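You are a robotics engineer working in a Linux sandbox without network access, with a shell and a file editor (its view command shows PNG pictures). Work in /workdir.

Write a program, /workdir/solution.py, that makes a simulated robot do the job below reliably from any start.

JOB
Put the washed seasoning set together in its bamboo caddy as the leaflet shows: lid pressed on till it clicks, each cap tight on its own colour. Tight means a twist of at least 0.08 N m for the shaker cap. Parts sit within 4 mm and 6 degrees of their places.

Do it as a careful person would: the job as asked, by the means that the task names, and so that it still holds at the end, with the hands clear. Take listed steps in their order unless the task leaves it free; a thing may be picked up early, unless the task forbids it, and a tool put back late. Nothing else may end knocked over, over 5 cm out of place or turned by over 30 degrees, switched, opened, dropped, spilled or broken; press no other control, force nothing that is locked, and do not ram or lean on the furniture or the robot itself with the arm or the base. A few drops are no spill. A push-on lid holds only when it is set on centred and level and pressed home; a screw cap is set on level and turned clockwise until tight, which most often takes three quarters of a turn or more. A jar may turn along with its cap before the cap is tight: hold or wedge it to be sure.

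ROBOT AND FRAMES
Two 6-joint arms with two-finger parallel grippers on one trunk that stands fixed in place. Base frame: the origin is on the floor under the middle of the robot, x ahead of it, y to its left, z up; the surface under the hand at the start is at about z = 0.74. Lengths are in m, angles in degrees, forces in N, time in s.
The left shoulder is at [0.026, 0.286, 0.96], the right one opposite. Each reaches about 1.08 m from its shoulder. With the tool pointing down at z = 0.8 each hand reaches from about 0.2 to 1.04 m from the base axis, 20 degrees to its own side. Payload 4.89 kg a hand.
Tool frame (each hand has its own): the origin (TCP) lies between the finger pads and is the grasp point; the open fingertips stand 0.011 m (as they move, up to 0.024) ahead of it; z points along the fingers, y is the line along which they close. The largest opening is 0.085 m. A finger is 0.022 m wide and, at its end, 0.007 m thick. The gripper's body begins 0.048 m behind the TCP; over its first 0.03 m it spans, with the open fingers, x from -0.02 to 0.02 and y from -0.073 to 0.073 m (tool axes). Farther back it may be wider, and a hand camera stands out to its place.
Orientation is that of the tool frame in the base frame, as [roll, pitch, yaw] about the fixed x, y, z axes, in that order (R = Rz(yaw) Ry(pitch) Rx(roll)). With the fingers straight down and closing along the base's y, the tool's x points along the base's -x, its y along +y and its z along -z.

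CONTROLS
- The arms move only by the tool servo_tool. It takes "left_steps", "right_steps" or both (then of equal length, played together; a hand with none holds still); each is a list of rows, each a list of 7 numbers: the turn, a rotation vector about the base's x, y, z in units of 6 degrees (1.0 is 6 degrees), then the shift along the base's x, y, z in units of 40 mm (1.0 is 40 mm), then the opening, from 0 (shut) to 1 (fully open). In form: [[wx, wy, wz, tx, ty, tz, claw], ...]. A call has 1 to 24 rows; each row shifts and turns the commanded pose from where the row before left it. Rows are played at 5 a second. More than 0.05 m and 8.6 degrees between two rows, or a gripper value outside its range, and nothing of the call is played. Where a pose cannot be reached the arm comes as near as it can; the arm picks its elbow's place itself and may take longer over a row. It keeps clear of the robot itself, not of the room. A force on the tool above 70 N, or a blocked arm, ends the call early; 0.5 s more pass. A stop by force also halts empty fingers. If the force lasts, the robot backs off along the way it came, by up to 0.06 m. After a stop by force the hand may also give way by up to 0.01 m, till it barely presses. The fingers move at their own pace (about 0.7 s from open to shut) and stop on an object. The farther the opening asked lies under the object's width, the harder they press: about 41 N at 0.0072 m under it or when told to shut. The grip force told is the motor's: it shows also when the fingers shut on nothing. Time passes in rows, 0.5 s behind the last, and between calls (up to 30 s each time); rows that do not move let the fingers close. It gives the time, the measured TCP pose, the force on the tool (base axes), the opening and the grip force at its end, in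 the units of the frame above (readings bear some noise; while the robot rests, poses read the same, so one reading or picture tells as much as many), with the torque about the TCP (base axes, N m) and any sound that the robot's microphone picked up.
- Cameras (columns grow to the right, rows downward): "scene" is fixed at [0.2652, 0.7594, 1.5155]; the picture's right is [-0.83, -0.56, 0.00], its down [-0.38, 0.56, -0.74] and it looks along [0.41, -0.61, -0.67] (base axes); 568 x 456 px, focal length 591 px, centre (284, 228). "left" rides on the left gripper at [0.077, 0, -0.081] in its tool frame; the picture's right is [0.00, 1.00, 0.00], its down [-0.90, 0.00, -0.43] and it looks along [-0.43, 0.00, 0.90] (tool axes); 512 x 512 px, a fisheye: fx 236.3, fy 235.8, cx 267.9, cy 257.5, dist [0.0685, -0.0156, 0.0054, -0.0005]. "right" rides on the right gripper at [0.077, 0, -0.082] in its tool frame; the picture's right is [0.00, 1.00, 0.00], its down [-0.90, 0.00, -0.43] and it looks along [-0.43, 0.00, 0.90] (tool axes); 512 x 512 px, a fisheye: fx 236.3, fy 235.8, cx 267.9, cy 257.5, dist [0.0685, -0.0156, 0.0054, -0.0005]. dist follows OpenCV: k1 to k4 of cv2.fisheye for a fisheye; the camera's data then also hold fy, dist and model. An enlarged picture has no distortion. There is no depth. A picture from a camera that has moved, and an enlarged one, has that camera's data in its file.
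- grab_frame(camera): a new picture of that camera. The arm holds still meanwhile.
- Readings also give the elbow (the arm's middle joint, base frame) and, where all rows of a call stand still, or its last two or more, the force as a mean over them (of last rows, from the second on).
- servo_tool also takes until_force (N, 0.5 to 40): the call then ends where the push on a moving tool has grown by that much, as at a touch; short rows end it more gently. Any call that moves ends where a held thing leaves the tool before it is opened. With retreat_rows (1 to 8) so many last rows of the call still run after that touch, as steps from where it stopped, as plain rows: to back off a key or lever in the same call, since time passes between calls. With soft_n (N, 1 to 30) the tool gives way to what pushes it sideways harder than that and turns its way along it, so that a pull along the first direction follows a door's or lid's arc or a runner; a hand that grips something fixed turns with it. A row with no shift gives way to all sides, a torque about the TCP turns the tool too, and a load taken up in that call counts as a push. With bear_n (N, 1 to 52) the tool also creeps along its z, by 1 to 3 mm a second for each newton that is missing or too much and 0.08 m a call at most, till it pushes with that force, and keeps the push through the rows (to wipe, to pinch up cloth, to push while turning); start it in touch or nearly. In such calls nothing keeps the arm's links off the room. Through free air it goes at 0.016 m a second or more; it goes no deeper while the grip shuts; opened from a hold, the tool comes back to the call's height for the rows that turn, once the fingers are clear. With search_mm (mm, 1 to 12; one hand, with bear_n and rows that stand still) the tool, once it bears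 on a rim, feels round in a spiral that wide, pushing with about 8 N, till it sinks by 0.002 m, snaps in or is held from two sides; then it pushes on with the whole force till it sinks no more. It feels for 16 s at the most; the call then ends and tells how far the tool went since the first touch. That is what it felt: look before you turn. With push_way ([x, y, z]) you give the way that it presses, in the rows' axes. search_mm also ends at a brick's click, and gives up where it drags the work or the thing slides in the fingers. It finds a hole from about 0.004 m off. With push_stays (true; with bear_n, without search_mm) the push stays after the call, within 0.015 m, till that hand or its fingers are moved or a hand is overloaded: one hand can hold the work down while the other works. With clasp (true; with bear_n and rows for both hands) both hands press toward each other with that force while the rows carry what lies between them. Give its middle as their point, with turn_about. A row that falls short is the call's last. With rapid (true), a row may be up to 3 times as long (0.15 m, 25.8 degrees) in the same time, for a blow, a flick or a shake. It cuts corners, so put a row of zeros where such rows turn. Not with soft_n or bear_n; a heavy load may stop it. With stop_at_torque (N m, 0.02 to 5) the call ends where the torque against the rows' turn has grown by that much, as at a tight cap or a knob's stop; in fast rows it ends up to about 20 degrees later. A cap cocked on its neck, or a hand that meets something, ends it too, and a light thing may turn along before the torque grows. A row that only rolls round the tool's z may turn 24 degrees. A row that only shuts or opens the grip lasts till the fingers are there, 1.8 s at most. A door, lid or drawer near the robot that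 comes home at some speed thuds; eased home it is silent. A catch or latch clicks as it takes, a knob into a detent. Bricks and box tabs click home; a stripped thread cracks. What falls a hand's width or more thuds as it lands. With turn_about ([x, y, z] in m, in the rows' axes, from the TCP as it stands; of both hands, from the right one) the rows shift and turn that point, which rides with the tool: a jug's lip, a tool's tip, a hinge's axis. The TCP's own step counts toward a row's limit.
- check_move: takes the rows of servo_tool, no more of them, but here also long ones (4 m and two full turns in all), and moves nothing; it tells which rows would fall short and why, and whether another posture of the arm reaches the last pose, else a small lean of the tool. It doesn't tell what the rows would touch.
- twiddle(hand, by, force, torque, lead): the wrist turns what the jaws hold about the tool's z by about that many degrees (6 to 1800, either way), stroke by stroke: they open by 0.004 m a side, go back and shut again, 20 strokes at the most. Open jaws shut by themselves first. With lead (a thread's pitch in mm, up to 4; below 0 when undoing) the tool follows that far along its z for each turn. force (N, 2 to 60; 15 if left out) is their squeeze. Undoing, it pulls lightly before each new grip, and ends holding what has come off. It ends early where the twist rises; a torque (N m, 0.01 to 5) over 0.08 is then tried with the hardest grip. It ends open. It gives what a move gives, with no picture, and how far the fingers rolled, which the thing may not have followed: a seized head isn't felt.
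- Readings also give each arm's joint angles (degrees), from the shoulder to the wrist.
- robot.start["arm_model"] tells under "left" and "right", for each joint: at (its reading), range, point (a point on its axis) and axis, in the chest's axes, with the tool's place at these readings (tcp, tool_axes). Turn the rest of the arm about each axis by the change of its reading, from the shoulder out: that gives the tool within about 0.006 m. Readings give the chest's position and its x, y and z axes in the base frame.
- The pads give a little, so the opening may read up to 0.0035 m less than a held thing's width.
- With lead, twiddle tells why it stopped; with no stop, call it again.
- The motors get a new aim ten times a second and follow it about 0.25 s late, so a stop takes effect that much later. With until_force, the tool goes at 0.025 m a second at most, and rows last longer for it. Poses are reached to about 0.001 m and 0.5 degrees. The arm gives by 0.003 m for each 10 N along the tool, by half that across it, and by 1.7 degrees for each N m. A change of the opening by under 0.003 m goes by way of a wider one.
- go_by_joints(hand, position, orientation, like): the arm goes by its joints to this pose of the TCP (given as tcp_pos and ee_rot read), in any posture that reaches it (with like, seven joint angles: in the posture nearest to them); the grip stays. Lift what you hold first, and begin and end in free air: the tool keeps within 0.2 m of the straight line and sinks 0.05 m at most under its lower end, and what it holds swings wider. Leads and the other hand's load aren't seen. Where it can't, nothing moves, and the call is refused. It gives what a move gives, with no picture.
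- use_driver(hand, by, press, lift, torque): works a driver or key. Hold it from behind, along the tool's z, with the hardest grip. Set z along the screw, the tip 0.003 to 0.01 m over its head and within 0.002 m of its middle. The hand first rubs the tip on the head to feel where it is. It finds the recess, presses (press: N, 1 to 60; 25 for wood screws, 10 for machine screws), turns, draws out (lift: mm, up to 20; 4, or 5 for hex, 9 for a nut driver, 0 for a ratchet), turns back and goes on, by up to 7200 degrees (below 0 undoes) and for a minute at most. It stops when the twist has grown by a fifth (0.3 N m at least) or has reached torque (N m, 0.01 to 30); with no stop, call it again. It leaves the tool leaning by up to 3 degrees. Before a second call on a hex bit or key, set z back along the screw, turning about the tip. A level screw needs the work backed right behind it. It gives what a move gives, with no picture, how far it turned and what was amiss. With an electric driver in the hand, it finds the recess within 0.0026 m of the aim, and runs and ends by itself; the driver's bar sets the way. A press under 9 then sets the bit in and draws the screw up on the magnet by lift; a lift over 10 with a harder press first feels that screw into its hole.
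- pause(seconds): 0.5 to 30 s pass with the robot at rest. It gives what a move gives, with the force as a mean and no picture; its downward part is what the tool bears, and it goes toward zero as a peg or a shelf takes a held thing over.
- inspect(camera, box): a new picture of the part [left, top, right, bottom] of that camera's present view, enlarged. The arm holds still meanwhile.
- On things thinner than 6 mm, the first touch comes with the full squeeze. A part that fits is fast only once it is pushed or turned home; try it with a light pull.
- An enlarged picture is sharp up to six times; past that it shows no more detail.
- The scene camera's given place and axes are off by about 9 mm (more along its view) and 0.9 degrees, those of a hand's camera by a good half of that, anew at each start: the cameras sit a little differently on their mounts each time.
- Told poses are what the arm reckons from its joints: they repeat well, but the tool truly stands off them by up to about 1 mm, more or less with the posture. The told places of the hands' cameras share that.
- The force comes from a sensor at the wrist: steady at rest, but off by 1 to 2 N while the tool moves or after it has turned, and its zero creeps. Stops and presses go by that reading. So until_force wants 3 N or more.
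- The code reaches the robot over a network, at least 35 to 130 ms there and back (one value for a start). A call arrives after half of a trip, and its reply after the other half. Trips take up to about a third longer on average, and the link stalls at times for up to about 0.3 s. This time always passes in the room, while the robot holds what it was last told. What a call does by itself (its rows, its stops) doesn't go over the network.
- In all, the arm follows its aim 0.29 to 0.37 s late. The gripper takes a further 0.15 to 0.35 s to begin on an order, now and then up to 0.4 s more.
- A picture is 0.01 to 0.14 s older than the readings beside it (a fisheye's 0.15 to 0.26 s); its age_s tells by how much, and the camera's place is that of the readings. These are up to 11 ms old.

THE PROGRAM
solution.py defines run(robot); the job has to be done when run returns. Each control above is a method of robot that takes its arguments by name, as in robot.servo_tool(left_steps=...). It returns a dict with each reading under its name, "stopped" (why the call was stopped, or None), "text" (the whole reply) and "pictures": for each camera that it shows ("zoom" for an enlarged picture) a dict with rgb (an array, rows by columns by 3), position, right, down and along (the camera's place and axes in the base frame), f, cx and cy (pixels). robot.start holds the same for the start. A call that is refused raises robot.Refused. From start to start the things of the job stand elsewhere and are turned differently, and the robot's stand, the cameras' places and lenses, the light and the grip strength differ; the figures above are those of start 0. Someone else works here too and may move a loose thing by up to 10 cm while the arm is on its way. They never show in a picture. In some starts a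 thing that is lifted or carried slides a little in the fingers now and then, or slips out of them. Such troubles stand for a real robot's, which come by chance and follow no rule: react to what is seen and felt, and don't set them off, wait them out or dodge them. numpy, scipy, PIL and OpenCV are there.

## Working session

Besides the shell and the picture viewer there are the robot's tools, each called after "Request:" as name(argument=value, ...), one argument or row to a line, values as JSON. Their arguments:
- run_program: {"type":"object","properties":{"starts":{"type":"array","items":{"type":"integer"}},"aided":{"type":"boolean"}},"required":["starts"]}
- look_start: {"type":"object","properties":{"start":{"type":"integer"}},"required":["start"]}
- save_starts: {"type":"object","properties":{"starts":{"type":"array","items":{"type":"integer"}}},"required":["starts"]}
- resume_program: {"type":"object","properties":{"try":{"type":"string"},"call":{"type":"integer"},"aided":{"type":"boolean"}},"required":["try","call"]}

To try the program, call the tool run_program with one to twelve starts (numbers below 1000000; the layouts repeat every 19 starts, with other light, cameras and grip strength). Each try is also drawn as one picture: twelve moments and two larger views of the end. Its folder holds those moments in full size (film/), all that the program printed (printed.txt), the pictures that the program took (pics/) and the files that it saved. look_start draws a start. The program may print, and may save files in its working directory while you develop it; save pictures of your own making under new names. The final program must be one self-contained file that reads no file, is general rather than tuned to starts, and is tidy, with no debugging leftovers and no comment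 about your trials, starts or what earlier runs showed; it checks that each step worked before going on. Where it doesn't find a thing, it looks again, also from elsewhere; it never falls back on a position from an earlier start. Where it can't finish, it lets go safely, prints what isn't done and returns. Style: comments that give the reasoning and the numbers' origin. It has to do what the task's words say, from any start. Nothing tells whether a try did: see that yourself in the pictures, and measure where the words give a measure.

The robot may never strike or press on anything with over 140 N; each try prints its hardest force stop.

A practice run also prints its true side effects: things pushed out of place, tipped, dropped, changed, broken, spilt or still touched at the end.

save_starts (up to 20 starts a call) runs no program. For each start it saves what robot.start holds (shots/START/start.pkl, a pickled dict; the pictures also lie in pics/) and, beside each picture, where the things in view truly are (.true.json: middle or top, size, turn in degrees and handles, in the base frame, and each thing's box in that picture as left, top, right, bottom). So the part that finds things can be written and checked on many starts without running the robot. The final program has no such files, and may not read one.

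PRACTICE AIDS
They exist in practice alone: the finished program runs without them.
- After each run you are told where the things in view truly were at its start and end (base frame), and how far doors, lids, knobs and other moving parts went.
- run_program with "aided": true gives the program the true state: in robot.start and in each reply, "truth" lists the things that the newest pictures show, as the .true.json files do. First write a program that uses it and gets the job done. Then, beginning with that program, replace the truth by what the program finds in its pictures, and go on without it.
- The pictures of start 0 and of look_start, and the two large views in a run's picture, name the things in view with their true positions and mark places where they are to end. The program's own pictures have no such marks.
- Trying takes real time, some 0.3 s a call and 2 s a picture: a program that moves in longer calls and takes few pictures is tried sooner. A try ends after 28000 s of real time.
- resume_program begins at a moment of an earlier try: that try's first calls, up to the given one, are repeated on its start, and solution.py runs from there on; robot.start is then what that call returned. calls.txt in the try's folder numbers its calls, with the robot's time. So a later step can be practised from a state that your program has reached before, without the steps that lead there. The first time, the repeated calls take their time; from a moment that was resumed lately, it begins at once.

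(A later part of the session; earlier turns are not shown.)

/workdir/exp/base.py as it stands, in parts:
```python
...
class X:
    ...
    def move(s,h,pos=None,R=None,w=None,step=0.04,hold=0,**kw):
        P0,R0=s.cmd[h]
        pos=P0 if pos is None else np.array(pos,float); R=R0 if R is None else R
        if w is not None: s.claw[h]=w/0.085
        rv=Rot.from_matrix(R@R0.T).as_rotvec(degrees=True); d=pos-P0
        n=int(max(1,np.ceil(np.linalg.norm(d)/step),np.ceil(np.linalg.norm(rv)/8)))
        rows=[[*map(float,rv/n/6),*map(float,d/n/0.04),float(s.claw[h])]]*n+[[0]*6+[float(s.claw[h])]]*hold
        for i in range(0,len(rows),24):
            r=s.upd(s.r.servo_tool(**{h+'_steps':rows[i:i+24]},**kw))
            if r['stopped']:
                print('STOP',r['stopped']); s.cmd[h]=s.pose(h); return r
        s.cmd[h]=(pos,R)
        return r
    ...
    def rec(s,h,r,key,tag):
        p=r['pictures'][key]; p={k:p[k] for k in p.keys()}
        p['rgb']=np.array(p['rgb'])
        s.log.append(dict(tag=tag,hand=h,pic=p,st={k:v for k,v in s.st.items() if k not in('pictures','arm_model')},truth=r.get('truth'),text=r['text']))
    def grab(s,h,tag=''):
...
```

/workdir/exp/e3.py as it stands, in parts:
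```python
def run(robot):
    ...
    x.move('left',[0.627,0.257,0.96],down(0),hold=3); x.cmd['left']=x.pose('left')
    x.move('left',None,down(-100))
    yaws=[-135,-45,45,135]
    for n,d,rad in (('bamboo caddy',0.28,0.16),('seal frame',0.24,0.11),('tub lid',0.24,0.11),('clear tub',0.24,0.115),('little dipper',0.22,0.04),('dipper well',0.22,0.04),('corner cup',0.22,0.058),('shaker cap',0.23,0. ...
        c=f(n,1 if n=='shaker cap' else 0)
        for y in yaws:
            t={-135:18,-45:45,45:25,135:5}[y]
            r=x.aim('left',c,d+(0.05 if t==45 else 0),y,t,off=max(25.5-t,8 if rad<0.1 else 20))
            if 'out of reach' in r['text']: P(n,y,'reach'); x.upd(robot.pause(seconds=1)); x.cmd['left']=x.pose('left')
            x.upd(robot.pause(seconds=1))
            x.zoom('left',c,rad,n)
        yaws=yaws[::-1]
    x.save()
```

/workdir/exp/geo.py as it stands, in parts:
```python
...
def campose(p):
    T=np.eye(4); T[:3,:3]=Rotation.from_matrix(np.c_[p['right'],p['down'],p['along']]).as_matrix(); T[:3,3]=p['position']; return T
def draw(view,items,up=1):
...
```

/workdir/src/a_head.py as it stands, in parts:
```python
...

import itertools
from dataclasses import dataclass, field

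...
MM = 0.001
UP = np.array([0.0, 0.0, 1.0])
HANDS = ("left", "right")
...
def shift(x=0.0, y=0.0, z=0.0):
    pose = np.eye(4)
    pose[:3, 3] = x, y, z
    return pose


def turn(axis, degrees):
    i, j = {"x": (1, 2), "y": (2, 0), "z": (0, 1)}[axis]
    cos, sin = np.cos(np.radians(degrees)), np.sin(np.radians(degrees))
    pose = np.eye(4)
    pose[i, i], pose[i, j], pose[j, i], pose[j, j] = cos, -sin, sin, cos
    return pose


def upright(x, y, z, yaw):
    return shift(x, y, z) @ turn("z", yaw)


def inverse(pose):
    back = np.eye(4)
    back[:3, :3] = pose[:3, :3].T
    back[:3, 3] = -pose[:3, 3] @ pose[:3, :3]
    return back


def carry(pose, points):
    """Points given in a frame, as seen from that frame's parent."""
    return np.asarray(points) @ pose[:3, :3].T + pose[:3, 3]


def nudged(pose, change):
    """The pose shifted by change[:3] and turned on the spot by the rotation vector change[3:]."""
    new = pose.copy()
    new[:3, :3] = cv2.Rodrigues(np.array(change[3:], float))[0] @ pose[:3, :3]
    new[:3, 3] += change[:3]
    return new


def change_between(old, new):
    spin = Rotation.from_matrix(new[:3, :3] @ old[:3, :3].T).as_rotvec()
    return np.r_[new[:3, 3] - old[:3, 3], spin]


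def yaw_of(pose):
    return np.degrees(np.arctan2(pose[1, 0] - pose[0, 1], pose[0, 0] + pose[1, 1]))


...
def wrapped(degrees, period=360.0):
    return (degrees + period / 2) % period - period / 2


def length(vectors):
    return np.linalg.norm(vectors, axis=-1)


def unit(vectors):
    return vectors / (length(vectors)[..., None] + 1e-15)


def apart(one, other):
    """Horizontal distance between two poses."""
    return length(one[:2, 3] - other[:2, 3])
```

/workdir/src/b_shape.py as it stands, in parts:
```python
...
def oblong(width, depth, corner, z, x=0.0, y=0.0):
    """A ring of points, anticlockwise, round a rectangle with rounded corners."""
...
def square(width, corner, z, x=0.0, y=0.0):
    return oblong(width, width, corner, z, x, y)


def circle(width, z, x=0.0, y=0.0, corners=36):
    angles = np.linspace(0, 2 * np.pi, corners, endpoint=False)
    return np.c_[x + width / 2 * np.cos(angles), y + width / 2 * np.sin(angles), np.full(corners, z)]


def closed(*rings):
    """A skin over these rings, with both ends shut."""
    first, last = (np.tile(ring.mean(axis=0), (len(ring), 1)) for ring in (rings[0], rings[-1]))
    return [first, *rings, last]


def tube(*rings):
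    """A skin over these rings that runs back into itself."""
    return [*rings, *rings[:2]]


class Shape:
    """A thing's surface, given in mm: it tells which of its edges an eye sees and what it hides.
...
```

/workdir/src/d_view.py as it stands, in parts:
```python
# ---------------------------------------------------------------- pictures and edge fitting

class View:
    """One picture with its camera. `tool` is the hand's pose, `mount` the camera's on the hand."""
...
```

```bash
cd /workdir; cat > src/c_parts.py <<'EOF'
# ---------------------------------------------------------------- the set and the hand
# Sizes are in mm, measured on the parts. Each part's frame lies in the middle of its foot, z up.

TABLE = 0.74
TUB_POCKET = -36.45      # along the caddy's x, which points from the tub to the shakers
SHAKER_POCKETS = 85.45
POCKET_FLOOR = 8.0
# The leaflet's view from above has the tub on the left, green in front and red at the back.
POCKET_OF = {"green": -64.0, "yellow": 0.0, "red": 64.0}


def caddy_shape():
    width, depth, top, split = 238.8, 195.8, 23.8, 50.0
    skins = [[oblong(width - 1, depth - 1, 0, 0), oblong(width, depth, 0, 0),
              oblong(width, depth, 0, top), oblong(width - 1, depth - 1, 0, top)]]
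    # The top is cut into one field for each pocket.
    fields = [(oblong(width / 2 + split, depth, 0, top, (split - width / 2) / 2), 143.0, TUB_POCKET, 0.0)]
    for y in POCKET_OF.values():
        border = oblong(width / 2 - split, depth / 3, 0, top, (split + width / 2) / 2, np.sign(y) * depth / 3)
        fields.append((border, 44.3, SHAKER_POCKETS, y))
    for border, size, x, y in fields:
        skins.append([border, square(size, 0, top, x, y), square(size, 0, POCKET_FLOOR, x, y),
                      square(0, 0, POCKET_FLOOR, x, y)])
    return Shape(skins, spacing=4)


def tub_shape():
    boss = closed(square(21.2, 1.5, 4.4), square(21.2, 1.5, 9), square(19.2, 0.5, 10))
    wall = tube(square(138.3, 15, 0), square(140, 15.7, 3), square(140, 15.7, 72),
                square(136, 13.7, 72), square(136, 13.7, 0))
    floor = closed(square(134.5, 13.5, 0), square(134.5, 13.5, 3.2))
    return Shape([boss], [wall, floor], spacing=3)


def well_shape():
    return Shape([tube(square(29.5, 4.2, 0), square(29.5, 4.2, 46), square(25.2, 1.5, 46),
                       square(23.6, 0.7, 45.2), square(23.6, 0.7, 0))], spacing=1.5)


def cup_shape():
    def ring(inset, z):
        """The notch for the well is at -x, -y, the round corner opposite."""
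        half, notch = 32.55 - inset, inset - 17.45
        corner = square(2 * half, 12.7 - inset, z)[:5]
        return np.r_[corner, [[-half, half, z], [-half, notch, z], [notch, notch, z],
                              [notch, -half, z], [half, -half, z]]]

    bar = closed(oblong(62, 2.8, 0, 28), oblong(62, 2.8, 0, 49.8))
    return Shape([closed(ring(1, 0), ring(0, 3), ring(0, 49.8), ring(2.3, 49.8), ring(2.3, 2)), bar])


def dipper_shape():
    bowl = closed(circle(20, 0), circle(20, 14), circle(14, 14), circle(14, 2))
    handle = closed(oblong(3.2, 9.7, 0, 10, 6.45), oblong(3.2, 9.7, 0, 59.8, 6.45))
    return Shape([bowl, handle], spacing=1.2)


def frame_shape():
    return Shape([tube(square(133, 12.5, 0), square(134, 13, 6), square(144.4, 18, 6), square(144.4, 18, 9),
                       square(142.4, 17, 10), square(124.5, 8.2, 10), square(124.5, 8.2, 0))], spacing=3)


def lid_shape():
    knob = closed(circle(28, 10.5), circle(28, 31), circle(24, 33))
    plate = closed(square(140.1, 15.7, 7), square(140.1, 15.7, 10))
    skirt = tube(square(120.5, 8.5, 0), square(123, 8.7, 2.5), square(123, 8.7, 7.2),
                 square(117.2, 6, 7.2), square(117.2, 6, 0))
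    return Shape([knob], [plate, skirt], spacing=4)


def shaker_shape():
    neck = closed(circle(29.9, 67.7), circle(29.9, 79.4), circle(26.9, 80.9))
    glass = closed(square(39.5, 5, 0), square(42, 5.5, 3), square(42, 5.5, 62.4), square(33, 5.5, 67.7))
    marks = [circle(2.6, 81.05, x, y, corners=8) for x, y, _ in circle(14.1, 0, corners=6)]
    # A label with a white band on each of the four sides.
    for side, (low, high) in itertools.product((0, 90, 180, 270), ((21.2, 53.2), (30.7, 43.7))):
        corners = [[21.15, -15.1, low], [21.15, 15.1, low], [21.15, 15.1, high], [21.15, -15.1, high]]
        marks.append(carry(turn("z", side), corners))
    return Shape([neck], [glass], marks)


def cap_shape():
    return Shape([closed(circle(37.3, 0, corners=60), circle(37.1, 15.9, corners=60),
                         circle(35.1, 16.9, corners=60))])


PAD_HALF_WIDTH = 11.0
FULLY_OPEN = 85.0
DOWN = turn("y", 180)


def fingertip(opening):
    """How far the tips stand ahead of the TCP (mm): each finger swings on a 57.5 mm link."""
    return np.sqrt(57.5 ** 2 - (opening / 2 - 5.5) ** 2) - 33.2


def hand_skins(opening):
    """The gripper at this opening (mm), as slabs along the tool's x."""
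    def slab(outline, front, back, side=1):
        outline = cv2.convexHull(np.float32(outline) * np.float32([side, 1]))[:, 0]
        return closed(*(np.c_[np.full(len(outline), x), outline] for x in (back, front)))

    def link(*joints):
        return np.concatenate([circle(14.5, 0, y, z, corners=8)[:, :2] for y, z in joints])

    y, z = opening / 2, fingertip(opening)
    swing = np.radians(40 - 6.8) - np.arcsin((y - 5.5) / 57.5)
    crank = 30.6 + 31.7 * np.cos(swing), -83.5 + 31.7 * np.sin(swing)
    knuckle, heel = (y + 7.7, z - 44.5), (y + 25.7, z - 51)
    finger = [([(y, z), (y + 7.5, z), (y + 7.5, z - 38), (y, z - 38)], PAD_HALF_WIDTH + 0.3),
              ([(y + 7, z - 3), (y + 12, z - 4), (y + 15, z - 15), (y + 15, z - 45), (y + 7, z - 45)], 7.5),
              (link(knuckle, heel), 14), (link(knuckle, (13.2, -77.5)), 19), (link(heel, crank), 19)]
    skins = [slab(outline, half, -half, side) for outline, half in finger for side in (1, -1)]
    return skins + [slab([(-20, -62), (20, -62), (42, -80), (42, -100), (-42, -100), (-42, -80)], 24, -24)]


@functools.lru_cache(maxsize=None)
def hand_shape(opening):
    return Shape(hand_skins(opening), spacing=5)


@functools.lru_cache(maxsize=None)
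def hand_points(opening):
    """Points all over the gripper, its camera and the wrist, for clearance checks."""
    camera = [square(36, 8, z, 82) for z in (-76, -94, -112)]
    cable_box = [square(30, 5, z, -42) for z in (-85, -125)]
    wrist = [circle(84, z, corners=16) for z in range(-100, -301, -25)]
    return np.r_[hand_shape(opening).points, np.concatenate(camera + cable_box + wrist) * MM]


@dataclass(frozen=True)
class Grip:
    """A way to pinch an upright part from above (mm and degrees, in the part's frame)."""
    width: float
    low: float              # the fingers reach down to here ...
    top: float              # ... on faces that end here
    gap: float              # room at each pad while the fingers are open
    every: int              # the grip repeats round the part at this angle
    x: float = 0.0          # the spot between the pads
    y: float = 0.0
    yaw: float = 0.0        # at 0 the fingers close along the part's y
    most_lean: int = 45     # about the closing line, which keeps the pads flat on the faces
    cost: float = 0.0       # how much less it is liked, in degrees of lean
    seats: bool = True      # False: it only serves to bring the part nearer


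@dataclass(frozen=True, eq=False)
class Kind:
    """What parts of one sort have in common."""
    shape: Shape
    blocks: tuple           # room taken: (width, depth, corner radius, height, wall or None) in mm
    period: int             # it looks the same after this turn; 0 if it is round
    grips: tuple = ()

    @property
    def height(self):
        return max(block[3] for block in self.blocks) * MM

    @property
    def hull(self):
        return np.concatenate([oblong(w, d, r, z) for w, d, r, h, _ in self.blocks for z in (0, h)]) * MM

    @property
    def radius(self):
        return length(self.hull[:, :2]).max()


CADDY = Kind(caddy_shape(), ((239, 196, 0, 24, None),), 360)
TUB = Kind(tub_shape(), ((140, 140, 16, 72, 2),), 90,
           (Grip(2, 44, 72, 7, 90, y=69, most_lean=30),))
WELL = Kind(well_shape(), ((29.5, 29.5, 4, 46, None),), 90,
            (Grip(29.5, 29, 46, 5, 90),))
CUP = Kind(cup_shape(), ((65, 65, 0, 50, None),), 360,
           (Grip(3, 34, 50, 4, 360, most_lean=35),
            Grip(2.3, 33, 50, 4, 90, y=31.4, cost=5, seats=False)))
DIPPER = Kind(dipper_shape(), ((20, 20, 10, 60, None),), 360,
              (Grip(3.2, 46, 60, 5, 360, x=6.45, yaw=90),))
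FRAME = Kind(frame_shape(), ((144.4, 144.4, 18, 10, 10),), 90,
             (Grip(10, 1.5, 10, 4, 90, y=67.2, most_lean=20),))
LID = Kind(lid_shape(), ((140, 140, 16, 10, None), (28, 28, 14, 33, None)), 90,
           (Grip(28, 13, 31, 7, 15, most_lean=35),))
SHAKER = Kind(shaker_shape(), ((42, 42, 5, 66, None), (30, 30, 15, 81, None)), 90,
              (Grip(42, 45, 62, 4.5, 90), Grip(30, 68.5, 80, 5, 15, most_lean=30, cost=12)))
CAP = Kind(cap_shape(), ((37, 37, 18.5, 17, None),), 0,
           (Grip(37, 2.5, 16, 5, 15, most_lean=40),))


@dataclass(eq=False)
class Thing:
    name: str
    kind: Kind
    colour: str
    base: "Thing" = None        # what it sits in or on in the finished set
    seats: tuple = ()           # its right poses in that thing's frame
    depth: float = 0.0          # how far above its seat it can first touch anything (m)
    pose: np.ndarray = None     # where it was last seen; None while that isn't known
    seated: bool = False

    def distance(self, points):
        """From each point to the room that the thing takes; negative inside it."""
        local = carry(inverse(self.pose), points) / MM
        nearest = np.inf
        for width, depth, corner, height, wall in self.kind.blocks:
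            beyond = np.abs(local[..., :2]) - [width / 2 - corner, depth / 2 - corner]
            aside = length(np.maximum(beyond, 0)) + np.minimum(beyond.max(axis=-1), 0) - corner
            if wall:
                aside = np.abs(aside + wall / 2) - wall / 2
            above = np.abs(local[..., 2] - height / 2) - height / 2
            outside = np.hypot(np.maximum(aside, 0), np.maximum(above, 0))
            nearest = np.minimum(nearest, outside + np.minimum(np.maximum(aside, above), 0))
        return nearest * MM


def leaflet_steps(caddy):
    """The parts in the leaflet's order, with their seats."""
    def quarters(x, y, z):
        return tuple(upright(x * MM, y * MM, z * MM, yaw) for yaw in (0, 90, 180, 270))

    tub = Thing("tub", TUB, "clear", caddy, quarters(TUB_POCKET, 0, POCKET_FLOOR), 16 * MM)
    well = Thing("dipper well", WELL, "orange", tub, quarters(0, 0, 3), 7 * MM)
    # 33.6 mm shares out the 6 mm that two cups leave in the tub between its walls and the middle.
    corners = tuple(seat @ shift(33.6 * MM, 33.6 * MM) for seat in quarters(0, 0, 3))
    cups = [Thing("corner cup", CUP, "white", tub, corners, 69 * MM) for _ in corners]
    # The well is an open tube, so the dipper stands on the tub's boss.
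    dipper = Thing("dipper", DIPPER, "lime", well, quarters(0, 0, 7), 43 * MM)
    frame = Thing("seal frame", FRAME, "orange", tub, quarters(0, 0, 66), 6 * MM)
    lid = Thing("lid", LID, "orange", frame, quarters(0, 0, 3), 7 * MM)
    shakers = [Thing(f"{colour} shaker", SHAKER, colour, caddy, quarters(SHAKER_POCKETS, y, POCKET_FLOOR), 16 * MM)
               for colour, y in POCKET_OF.items()]
    on_neck = tuple(upright(0, 0, 70 * MM, yaw) for yaw in range(0, 360, 15))
    caps = [Thing(f"{shaker.colour} cap", CAP, shaker.colour, shaker, on_neck, 11 * MM) for shaker in shakers]
    return [tub, well, *cups, dipper, frame, lid, *shakers, *caps]


EOF
sed -i 's/^import itertools/import functools\nimport itertools/; s/from dataclasses import dataclass, field/from dataclasses import dataclass/' src/a_head.py
cat > src/f_arm.py <<'EOF'
# ---------------------------------------------------------------- the arms

class Trouble(Exception):
    """A step did not go as it should."""


class Arm:
    """One arm with its gripper and camera. Openings are in mm."""

    def __init__(self, robot, side, readings):
        self.robot, self.side, self.readings = robot, side, readings
        self.sign = 1 if side == "left" else -1
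        self.aim = self.pose                      # the commanded pose, from which rows count
        self.claw = min(self.opening, FULLY_OPEN)
        self.told_mount = self.mount = inverse(self.pose) @ camera_pose(robot.start["pictures"][side])

        model = robot.start["arm_model"][side]
        joints = np.array(model["point"]) + readings["chest position"]
        hinge = np.array(model["axis"][1])
        self.base = joints[0]
        self.sidestep = (joints[6] - joints[0]) @ hinge
        self.wrist_link = (joints[6] - joints[5]) @ model["axis"][5] * self.sign
        self.tool_length = abs((model["tcp"] - np.array(model["point"][5])) @ model["axis"][6])
        # Upper arm and forearm, less 6 mm, which keeps the elbow bent by 14 degrees or more.
        self.span = sum(length(np.cross(joints[k + 1] - joints[k], hinge)) for k in (2, 3)) - 6 * MM

    @property
    def pose(self):
        pose = shift(*self.readings[f"{self.side}_tcp_pos"])
        pose[:3, :3] = Rotation.from_euler("xyz", self.readings[f"{self.side}_ee_rot"], degrees=True).as_matrix()
        return pose

    @property
    def opening(self):
        return self.readings[f"{self.side}_opening"] / MM

    @property
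    def force(self):
        return np.array(self.readings[f"{self.side}_ft_force"])

    def posture(self, poses):
        """For tool poses: the reach to spare (m), the last joint's angle and the arm's heading (degrees)."""
        wrist = poses[..., :3, 3] - self.tool_length * poses[..., :3, 2] - self.base
        heading = np.arctan2(wrist[..., 1], wrist[..., 0]) - np.arcsin(self.sidestep / length(wrist[..., :2]))
        hinge = np.stack([-np.sin(heading), np.cos(heading), 0 * heading], axis=-1)
        link = unit(np.cross(poses[..., :3, 2], hinge))
        spare = self.span - length(wrist - self.wrist_link * link - self.sidestep * hinge)
        roll = np.arctan2(-np.sum(poses[..., :3, 1] * link, axis=-1), -np.sum(poses[..., :3, 0] * link, axis=-1))
        return spare, np.degrees(roll), np.degrees(heading)

    def reaches(self, poses, spare=0.0):
        """The last joint ends at 175 degrees; 10 are kept for corrections."""
        left, roll, _ = self.posture(poses)
        return (left >= spare) & (np.abs(roll) <= 165)

    def line(self, start, goal, step=0.04, ease=True):
        """Poses for the rows of a straight move. The hand rolls the way that its last joint allows."""
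        ends = []
        for pose in (start, goal):
            lean = np.cross(-UP, pose[:3, 2])
            lean = unit(lean) * np.arctan2(length(lean), -pose[2, 2])
            _, roll, heading = self.posture(pose)
            yaw = yaw_of(nudged(pose, np.r_[0, 0, 0, -lean]) @ DOWN)
            ends.append(np.r_[pose[:3, 3], lean, np.radians(roll + heading + wrapped(yaw - roll - heading))])
        way = ends[1] - ends[0]
        rows = max(length(way[:3]) / step, (length(way[3:6]) + abs(way[6])) / np.radians(7.5), 1)
        pace = np.ones(int(np.ceil(rows)))
        if ease and rows > 1:
            pace = np.convolve(pace, [1, 1, 1])
        between = ends[0] + np.outer(np.cumsum(pace) / pace.sum(), way)
        return [nudged(turn("z", np.degrees(state[6])) @ DOWN, state[:6]) for state in between]

    def drawn_in(self, pose):
        """The pose, moved toward the shoulder as far as is needed to reach it."""
        for _ in range(3):
            inward = unit((self.base - pose[:3, 3]) * [1, 1, 0])
            pose = shift(*inward * max(0.0, -self.posture(pose)[0])) @ pose
        return pose

    def call(self, control, **arguments):
        reply = getattr(self.robot, control)(**arguments)
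        self.readings.update(reply)
        return reply

    def play(self, poses, may_stop=False, **options):
        """Moves through the poses, one row each, and returns the last reply."""
        for first in range(0, len(poses), 24):
            part = poses[first:first + 24]
            changes = map(change_between, [self.aim, *part], part)
            rows = [np.r_[np.degrees(c[3:]) / 6, c[:3] / 0.04, self.claw / FULLY_OPEN].tolist() for c in changes]
            reply = self.call("servo_tool", **{f"{self.side}_steps": rows}, **options)
            short = "out of reach" in reply["text"]
            self.aim = self.pose if reply["stopped"] or short else part[-1]
            if short or (reply["stopped"] and not may_stop):
                raise Trouble(reply["stopped"] or f"the {self.side} hand could not reach its aim")
            if reply["stopped"]:
                break
        return reply

    def move(self, goal, step=0.04):
        return self.play(self.line(self.aim, goal, step))

    def rise(self, height, step=0.015):
        return self.move(self.drawn_in(shift(z=height) @ self.aim), step)

    def feel(self, goal, force=4.0, step=0.004):
        """Moves slowly until it meets something; tells whether it did."""
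        poses = self.line(self.aim, goal, step, ease=False)
        return bool(self.play(poses, may_stop=True, until_force=force)["stopped"])

    def settle(self):
        """Waits in free air: pictures are up to 0.26 s older than the pose that comes with them."""
        self.call("pause", seconds=0.5)
        off = change_between(self.aim, self.pose)
        # More than the arm's own 1 mm and 0.5 degrees: a stop or a push has changed the command.
        if length(off[:3]) > 1.0 * MM or length(off[3:]) > np.radians(0.6):
            self.aim = self.pose

    def set_claw(self, opening):
        self.claw = float(np.clip(opening, 0, FULLY_OPEN))
        return self.play([self.aim] * 2)

    def look(self, points=None):
        """A picture from the hand's camera: enlarged round these points, or the whole of it."""
        if points is None:
            picture = self.robot.grab_frame(camera=self.side)["pictures"][self.side]
        else:
            whole = View(self.robot.start["pictures"][self.side], self.pose, self.mount)
            pixels = whole.pixels(points)
            low, high, size = pixels.min(axis=0), pixels.max(axis=0), whole.rgb.shape[0]
            # No finer than the sharp six times, and not so wide that the edges are stretched.
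            half = np.clip((high - low).max() / 2 + 6, size / 12, size / 3)
            middle = np.clip((low + high) / 2, half, size - half)
            box = [int(round(value)) for value in (*(middle - half), *(middle + half))]
            picture = self.robot.inspect(camera=self.side, box=box)["pictures"]["zoom"]
        return View(picture, camera_pose(picture) @ inverse(self.told_mount), self.mount, round(self.opening))


def camera_pose(picture):
    pose = shift(*picture["position"])
    axes = np.c_[picture["right"], picture["down"], picture["along"]]
    pose[:3, :3] = Rotation.from_matrix(axes).as_matrix()
    return pose


EOF
cat > src/g_plan.py <<'EOF'
# ---------------------------------------------------------------- planning

LIFT = 0.11     # a part must be able to rise this far where it is taken and put: over the shakers


@dataclass(eq=False)
class Grasp:
    grip: Grip
    lean: int
    tool: np.ndarray    # in the part's frame

    @property
    def opened(self):
        return round(self.grip.width + 2 * self.grip.gap)

    @property
    def cost(self):
        """Leaning lengthens the reach but uses less of the pads. One way it also lowers the camera."""
        return self.grip.cost + abs(self.lean) * (1.3 if self.lean < 0 else 1.0)


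@dataclass(eq=False)
class Transfer:
    cost: float
    arm: Arm
    grasp: Grasp
    goal: np.ndarray            # the part's pose at the end
    seat: np.ndarray = None     # None where it is only set down on the table


@functools.lru_cache(maxsize=None)
def grasps_of(kind):
    grasps = []
    for grip in kind.grips:
        sides = (0, 180) if grip.x or grip.y or grip.every == 360 else (0,)
        leans = range(-grip.most_lean, grip.most_lean + 1, 5)
        for around, side, lean in itertools.product(range(0, 360, grip.every), sides, leans):
            tip = grip.low + PAD_HALF_WIDTH * abs(np.sin(np.radians(lean)))
            middle = (tip + grip.top) / 2
            back = fingertip(grip.width) - (middle - tip) / np.cos(np.radians(lean))
            spot = turn("z", around) @ upright(grip.x * MM, grip.y * MM, middle * MM, grip.yaw + side)
            grasps.append(Grasp(grip, lean, spot @ turn("y", lean) @ DOWN @ shift(z=-back * MM)))
    return grasps


def clearance(points, things):
    """The least distance from the points to the things, up to 30 mm."""
    least = 0.03
    for thing in things:
        around = thing.kind.radius + thing.kind.height + least
        near = points[length(points - thing.pose[:3, 3]) < around]
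        if len(near):
            least = min(least, thing.distance(near).min())
    return least


def crowding(tool, opening, things):
    """A cost for the hand at this pose: none with 8 mm of room all round, endless under 1 mm."""
    points = carry(tool, hand_points(opening))
    bulk = points[hand_points(opening)[:, 2] < -0.02]
    room = min(clearance(points, things), bulk[:, 2].min() - TABLE) / MM
    return np.inf if room < 1 else 0.7 * max(0.0, 8 - room) ** 2


def best_transfer(arms, kind, pose, goals, others, seating, extra=None, limit=np.inf):
    """The cheapest way for one hand to take a part from a pose to one of the goals, or None."""
    grasps = [grasp for grasp in grasps_of(kind) if grasp.grip.seats or not seating]
    tools = np.array([grasp.tool for grasp in grasps])
    takes, puts = pose @ tools, np.array(goals)[:, None] @ tools
    options = []
    for arm in arms:
        # 3 mm are kept for what a closer look may change.
        can_take, can_put = (arm.reaches(p, 3 * MM) & arm.reaches(shift(z=LIFT) @ p) for p in (takes, puts))
        roll_take, roll_put = arm.posture(takes)[1], arm.posture(puts)[1]
        costs = [grasp.cost for grasp in grasps] + (abs(roll_take - roll_put) + abs(roll_put)) / 60
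        options += [(costs[i, k], arm, i, k) for i, k in zip(*np.nonzero(can_take & can_put))]
    best, at_take = None, {}
    for cost, arm, i, k in sorted(options, key=lambda option: option[0]):
        if cost >= limit:
            break
        if k not in at_take:
            at_take[k] = crowding(takes[k], grasps[k].opened, others)
        cost += at_take[k]
        if cost < limit:
            cost += crowding(puts[i, k], grasps[k].opened, others)
        if cost < limit and extra:
            cost += extra(arm, puts[i, k])
        if cost < limit:
            best, limit = Transfer(cost, arm, grasps[k], goals[i]), cost
    return best


def free_spots(kind, others, area):
    """Points of the table, inside the polygon `area`, with room for a part and the fingers round it."""
    low, high = area.min(axis=0), area.max(axis=0)
    grid = itertools.product(np.arange(low[0], high[0], 0.015), np.arange(low[1], high[1], 0.015))
    spots = np.array([(x, y, TABLE + 5 * MM) for x, y in grid if cv2.pointPolygonTest(area, (x, y), False) >= 0])
    room = np.full(len(spots), 1.0)
    for thing in others:
        room = np.minimum(room, thing.distance(spots))
        # Not inside the open frame or tub either.
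        room[length(spots[:, :2] - thing.pose[:2, 3]) < 0.7 * thing.kind.radius] = 0
    return spots[:, :2], room - kind.radius


def plan(arms, thing, seats, others, area, extra=None):
    """The next transfer for a part: into its seat, or first to a spot from where that goes better."""
    goals = [thing.base.pose @ seat for seat in seats]
    best = best_transfer(arms, thing.kind, thing.pose, goals, others, True, extra)
    limit = np.inf
    if best:
        best.seat, limit = inverse(thing.base.pose) @ best.goal, best.cost
    # Setting a part down on the way is worth it only if it saves 25 degrees of lean or the like.
    limit -= 25
    spots, room = free_spots(thing.kind, others, area)
    farthest = np.max([length(spots - arm.base[:2]) for arm in arms], axis=0)
    dislike = 600 * np.maximum(0, 0.04 - room) + 100 * np.maximum(0, farthest - 0.86)
    dislike += 10 * (length(spots - goals[0][:2, 3]) + length(spots - thing.pose[:2, 3]))
    dislike[room < 0.012] = np.inf
    for _ in range(8):
        k = np.argmin(dislike)
        for yaw in range(0, thing.kind.period or 1, 30):
            between = upright(*spots[k], TABLE, yaw)
            left = limit - dislike[k]
            if not left > 0:
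                break
            first = best_transfer(arms, thing.kind, thing.pose, alike(thing.kind, between), others, False, None, left)
            second = first and best_transfer(arms, thing.kind, between, goals, others, True, extra, left - first.cost)
            if second:
                best, limit = first, dislike[k] + first.cost + second.cost
        dislike[length(spots - spots[k]) < 0.06] = np.inf
    return best


def alike(kind, pose):
    """All poses in which a part looks the same as in this one."""
    return [pose @ turn("z", yaw) for yaw in range(0, 360, kind.period or 15)]


EOF
cat > exp/plantest.py <<'EOF'
import pickle,json,sys,time,types
for f in('a_head','b_shape','c_parts','d_view','f_arm','g_plan'): exec(open(f'src/{f}.py').read())
NAMES={'tub':'clear tub','dipper':'little dipper','lid':'tub lid','green shaker':'peppercorn shaker','yellow shaker':'cumin shaker','red shaker':'chilli shaker','green cap':'shaker cap','yellow cap':'shaker cap','red cap':'shaker cap','caddy':'bamboo caddy'}
def truth(s):
    T={}
    for c in ('scene','left','right'):
        for t in json.load(open(f'/workdir/shots/{s}/pics/000_{c}.true.json'))['things']: T[(t['name'],tuple(t['centre']))]=t
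    T=list(T.values())
    if s%19==8: T.append(dict(name='bamboo caddy',centre=[0.89,0.047],yaw=-90))
    if s%19==16: T.append(dict(name='bamboo caddy',centre=[0.84,0.047],yaw=-90))
    return T
if __name__=='__main__':
  for s in range(19):
    d=pickle.load(open(f'shots/{s}/start.pkl','rb')); robot=types.SimpleNamespace(start=d)
    arms=[Arm(robot,h,dict(d)) for h in HANDS]
    if s==0:
        for a in arms: print(a.base,a.sidestep,a.wrist_link,a.tool_length,a.span,a.posture(a.pose),d[a.side+'_joint angles'])
    caddy=Thing('caddy',CADDY,'bamboo'); parts=leaflet_steps(caddy); T=truth(s)
    for p in [caddy]+parts:
        t=[t for t in T if t['name']==NAMES.get(p.name,p.name)][0]; T.remove(t); p.pose=upright(*t['centre'][:2],TABLE,t['yaw'])
    area=cv2.convexHull(np.float32([p.pose[:2,3] for p in parts]))[:,0]
    out=[];t0=time.time()
    for p in parts:
        others=[o for o in [caddy]+parts if o is not p]
        seats=[q for q in p.seats if not any(o.seated and o.kind is p.kind and apart(o.pose,p.base.pose@q)<0.01 for o in others)]
        txt=''
        for k in range(4):
            tr=plan(arms,p,seats,others,area)
            if tr is None: txt+='NONE'; p.pose=p.base.pose@seats[0]; break
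            txt+=f"{tr.arm.side[0].upper()}{tr.grasp.lean}{'*' if tr.grasp.grip.cost else ''}"+(f"({tr.cost-tr.grasp.cost:.0f})" if tr.cost-tr.grasp.cost>9 else ''); p.pose=tr.goal
            if tr.seat is not None: break
            txt+='>'
        p.seated=True; out.append(p.name.split()[-1][:3]+':'+txt)
    print(s,' '.join(out),'%.0fs'%(time.time()-t0))
EOF
python3 exp/plantest.py
```

```text
[0.0602 0.42   0.96  ] -0.13396743999999997 0.09997518 0.24210072 0.8110372537002655 (np.float64(0.1990958281394397), np.float64(14.134413663060178), np.float64(-14.234434328179995)) [14.3, 16.1, 0.0, 83.0, 99.1, 90.0, 14.2]
[ 0.0602 -0.42    0.96  ] 0.13382830999999998 0.09992364000000001 0.24204575 0.8110195260250985 (np.float64(0.24852196720710407), np.float64(9.362791541729795), np.float64(-9.362796161007724)) [-9.4, 13.4, 0.0, 93.0, 106.5, 90.1, -9.4]
0 tub:L0 wel:L0 cup:L0 cup:R0 cup:L0 cup:R0*>L0 dip:L0(20) fra:L0 lid:L0 sha:R0 sha:R0 sha:R0 cap:L0 cap:R0 cap:R0 1s
1 tub:L0 wel:L0 cup:R0*>L0 cup:R35>L0 cup:L-5 cup:R0>L0 dip:L0(19) fra:L0 lid:L0 sha:R0 sha:R0 sha:R15 cap:L0 cap:R-5 cap:L15 1s
2 tub:L0 wel:R5 cup:R0 cup:R0 cup:R10 cup:L0 dip:L0(20) fra:L0 lid:L0 sha:R0 sha:R0 sha:R-5 cap:R0 cap:R0 cap:R-5 1s
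3 tub:L0 wel:L0 cup:R-10*>L0 cup:R10 cup:R20(14) cup:L5 dip:R10(23) fra:L0 lid:L0 sha:R0 sha:R0 sha:R-10 cap:R0 cap:R0 cap:R10 1s
4 tub:L0 wel:R0 cup:R0 cup:R0 cup:R0 cup:R0 dip:R0(20) fra:R0 lid:L0 sha:R0 sha:R0 sha:R0 cap:L0 cap:R0 cap:R0 1s
5 tub:L0 wel:L0 cup:L0 cup:R20(12) cup:L0 cup:R-5 dip:L0(19) fra:L0 lid:L0 sha:R10 sha:R0 sha:L-5 cap:R0 cap:R0 cap:L0 1s
6 tub:L0 wel:L0 cup:L0 cup:R5*>L0 cup:L0 cup:R20(12) dip:L0(20) fra:L0 lid:L0 sha:R0 sha:R0 sha:R10 cap:R0 cap:L0 cap:L0 1s
7 tub:L0 wel:L0 cup:R0 cup:R0 cup:R0 cup:R0 dip:R0(19) fra:L0 lid:L0 sha:R0 sha:R0 sha:R0 cap:R0 cap:R0 cap:R0 0s
8 tub:L0 wel:L0 cup:R15*>L0 cup:L0 cup:R0>L-5 cup:NONE dip:L0(20) fra:L0 lid:L-5 sha:R0 sha:R-5 sha:R25(11) cap:R-5 cap:R10 cap:R20 4s
9 tub:L0 wel:L0 cup:R0 cup:R0 cup:L0 cup:L0 dip:L-15(19) fra:L0 lid:L0 sha:R0 sha:R5 sha:R0 cap:R0 cap:R0 cap:R0 1s
10 tub:L0 wel:L20 cup:R-10 cup:R20(15) cup:R0>L0 cup:L0 dip:L0(20) fra:L0 lid:L0 sha:L0 sha:L0 sha:L0 cap:L0 cap:R0 cap:L0 1s
11 tub:L0 wel:L0 cup:R0 cup:R-5 cup:L0 cup:L0 dip:L0(19) fra:L0 lid:L0 sha:R0 sha:R0 sha:R-20 cap:R0 cap:R0 cap:R-5 1s
12 tub:L0 wel:L0 cup:R0 cup:R10 cup:R0>L0 cup:L0 dip:R10(22) fra:L0 lid:L0 sha:R0 sha:R0 sha:R10 cap:R0 cap:R0 cap:R10 1s
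13 tub:L0 wel:R0 cup:R0 cup:R0 cup:L0 cup:R-5 dip:R0(19) fra:L0 lid:L0 sha:R0 sha:L0 sha:R0 cap:L0 cap:R0 cap:R0 1s
14 tub:L0 wel:L0 cup:L0 cup:R20(16) cup:R0*>L0 cup:R0>L5 dip:L0(19) fra:L0 lid:L0 sha:L0 sha:L0 sha:L0 cap:L0 cap:R0 cap:L0 2s
15 tub:L0 wel:L0 cup:R-15 cup:L0 cup:L-5 cup:R0>L20(12) dip:R-40(21) fra:L0 lid:L0 sha:R0 sha:R10 sha:R25* cap:R5 cap:L10 cap:R25 2s
16 tub:L0 wel:L0 cup:R-10*>L0 cup:R0 cup:R10 cup:R20(13) dip:R-10(20) fra:L0 lid:L0 sha:R0 sha:R0 sha:R-10 cap:R0 cap:R0 cap:R10 2s
17 tub:L0 wel:L0 cup:L0 cup:R0 cup:L0 cup:R0 dip:R45(22) fra:L0 lid:L0 sha:R0 sha:R0 sha:R0 cap:R0 cap:R0 cap:R0 0s
18 tub:L0 wel:L0 cup:R0*>L0 cup:R-20(12) cup:R20>L0 cup:R0>L0 dip:L0(19) fra:L0 lid:L0 sha:L0 sha:R0 sha:R15 cap:R0 cap:R-5 cap:L15 2s
```

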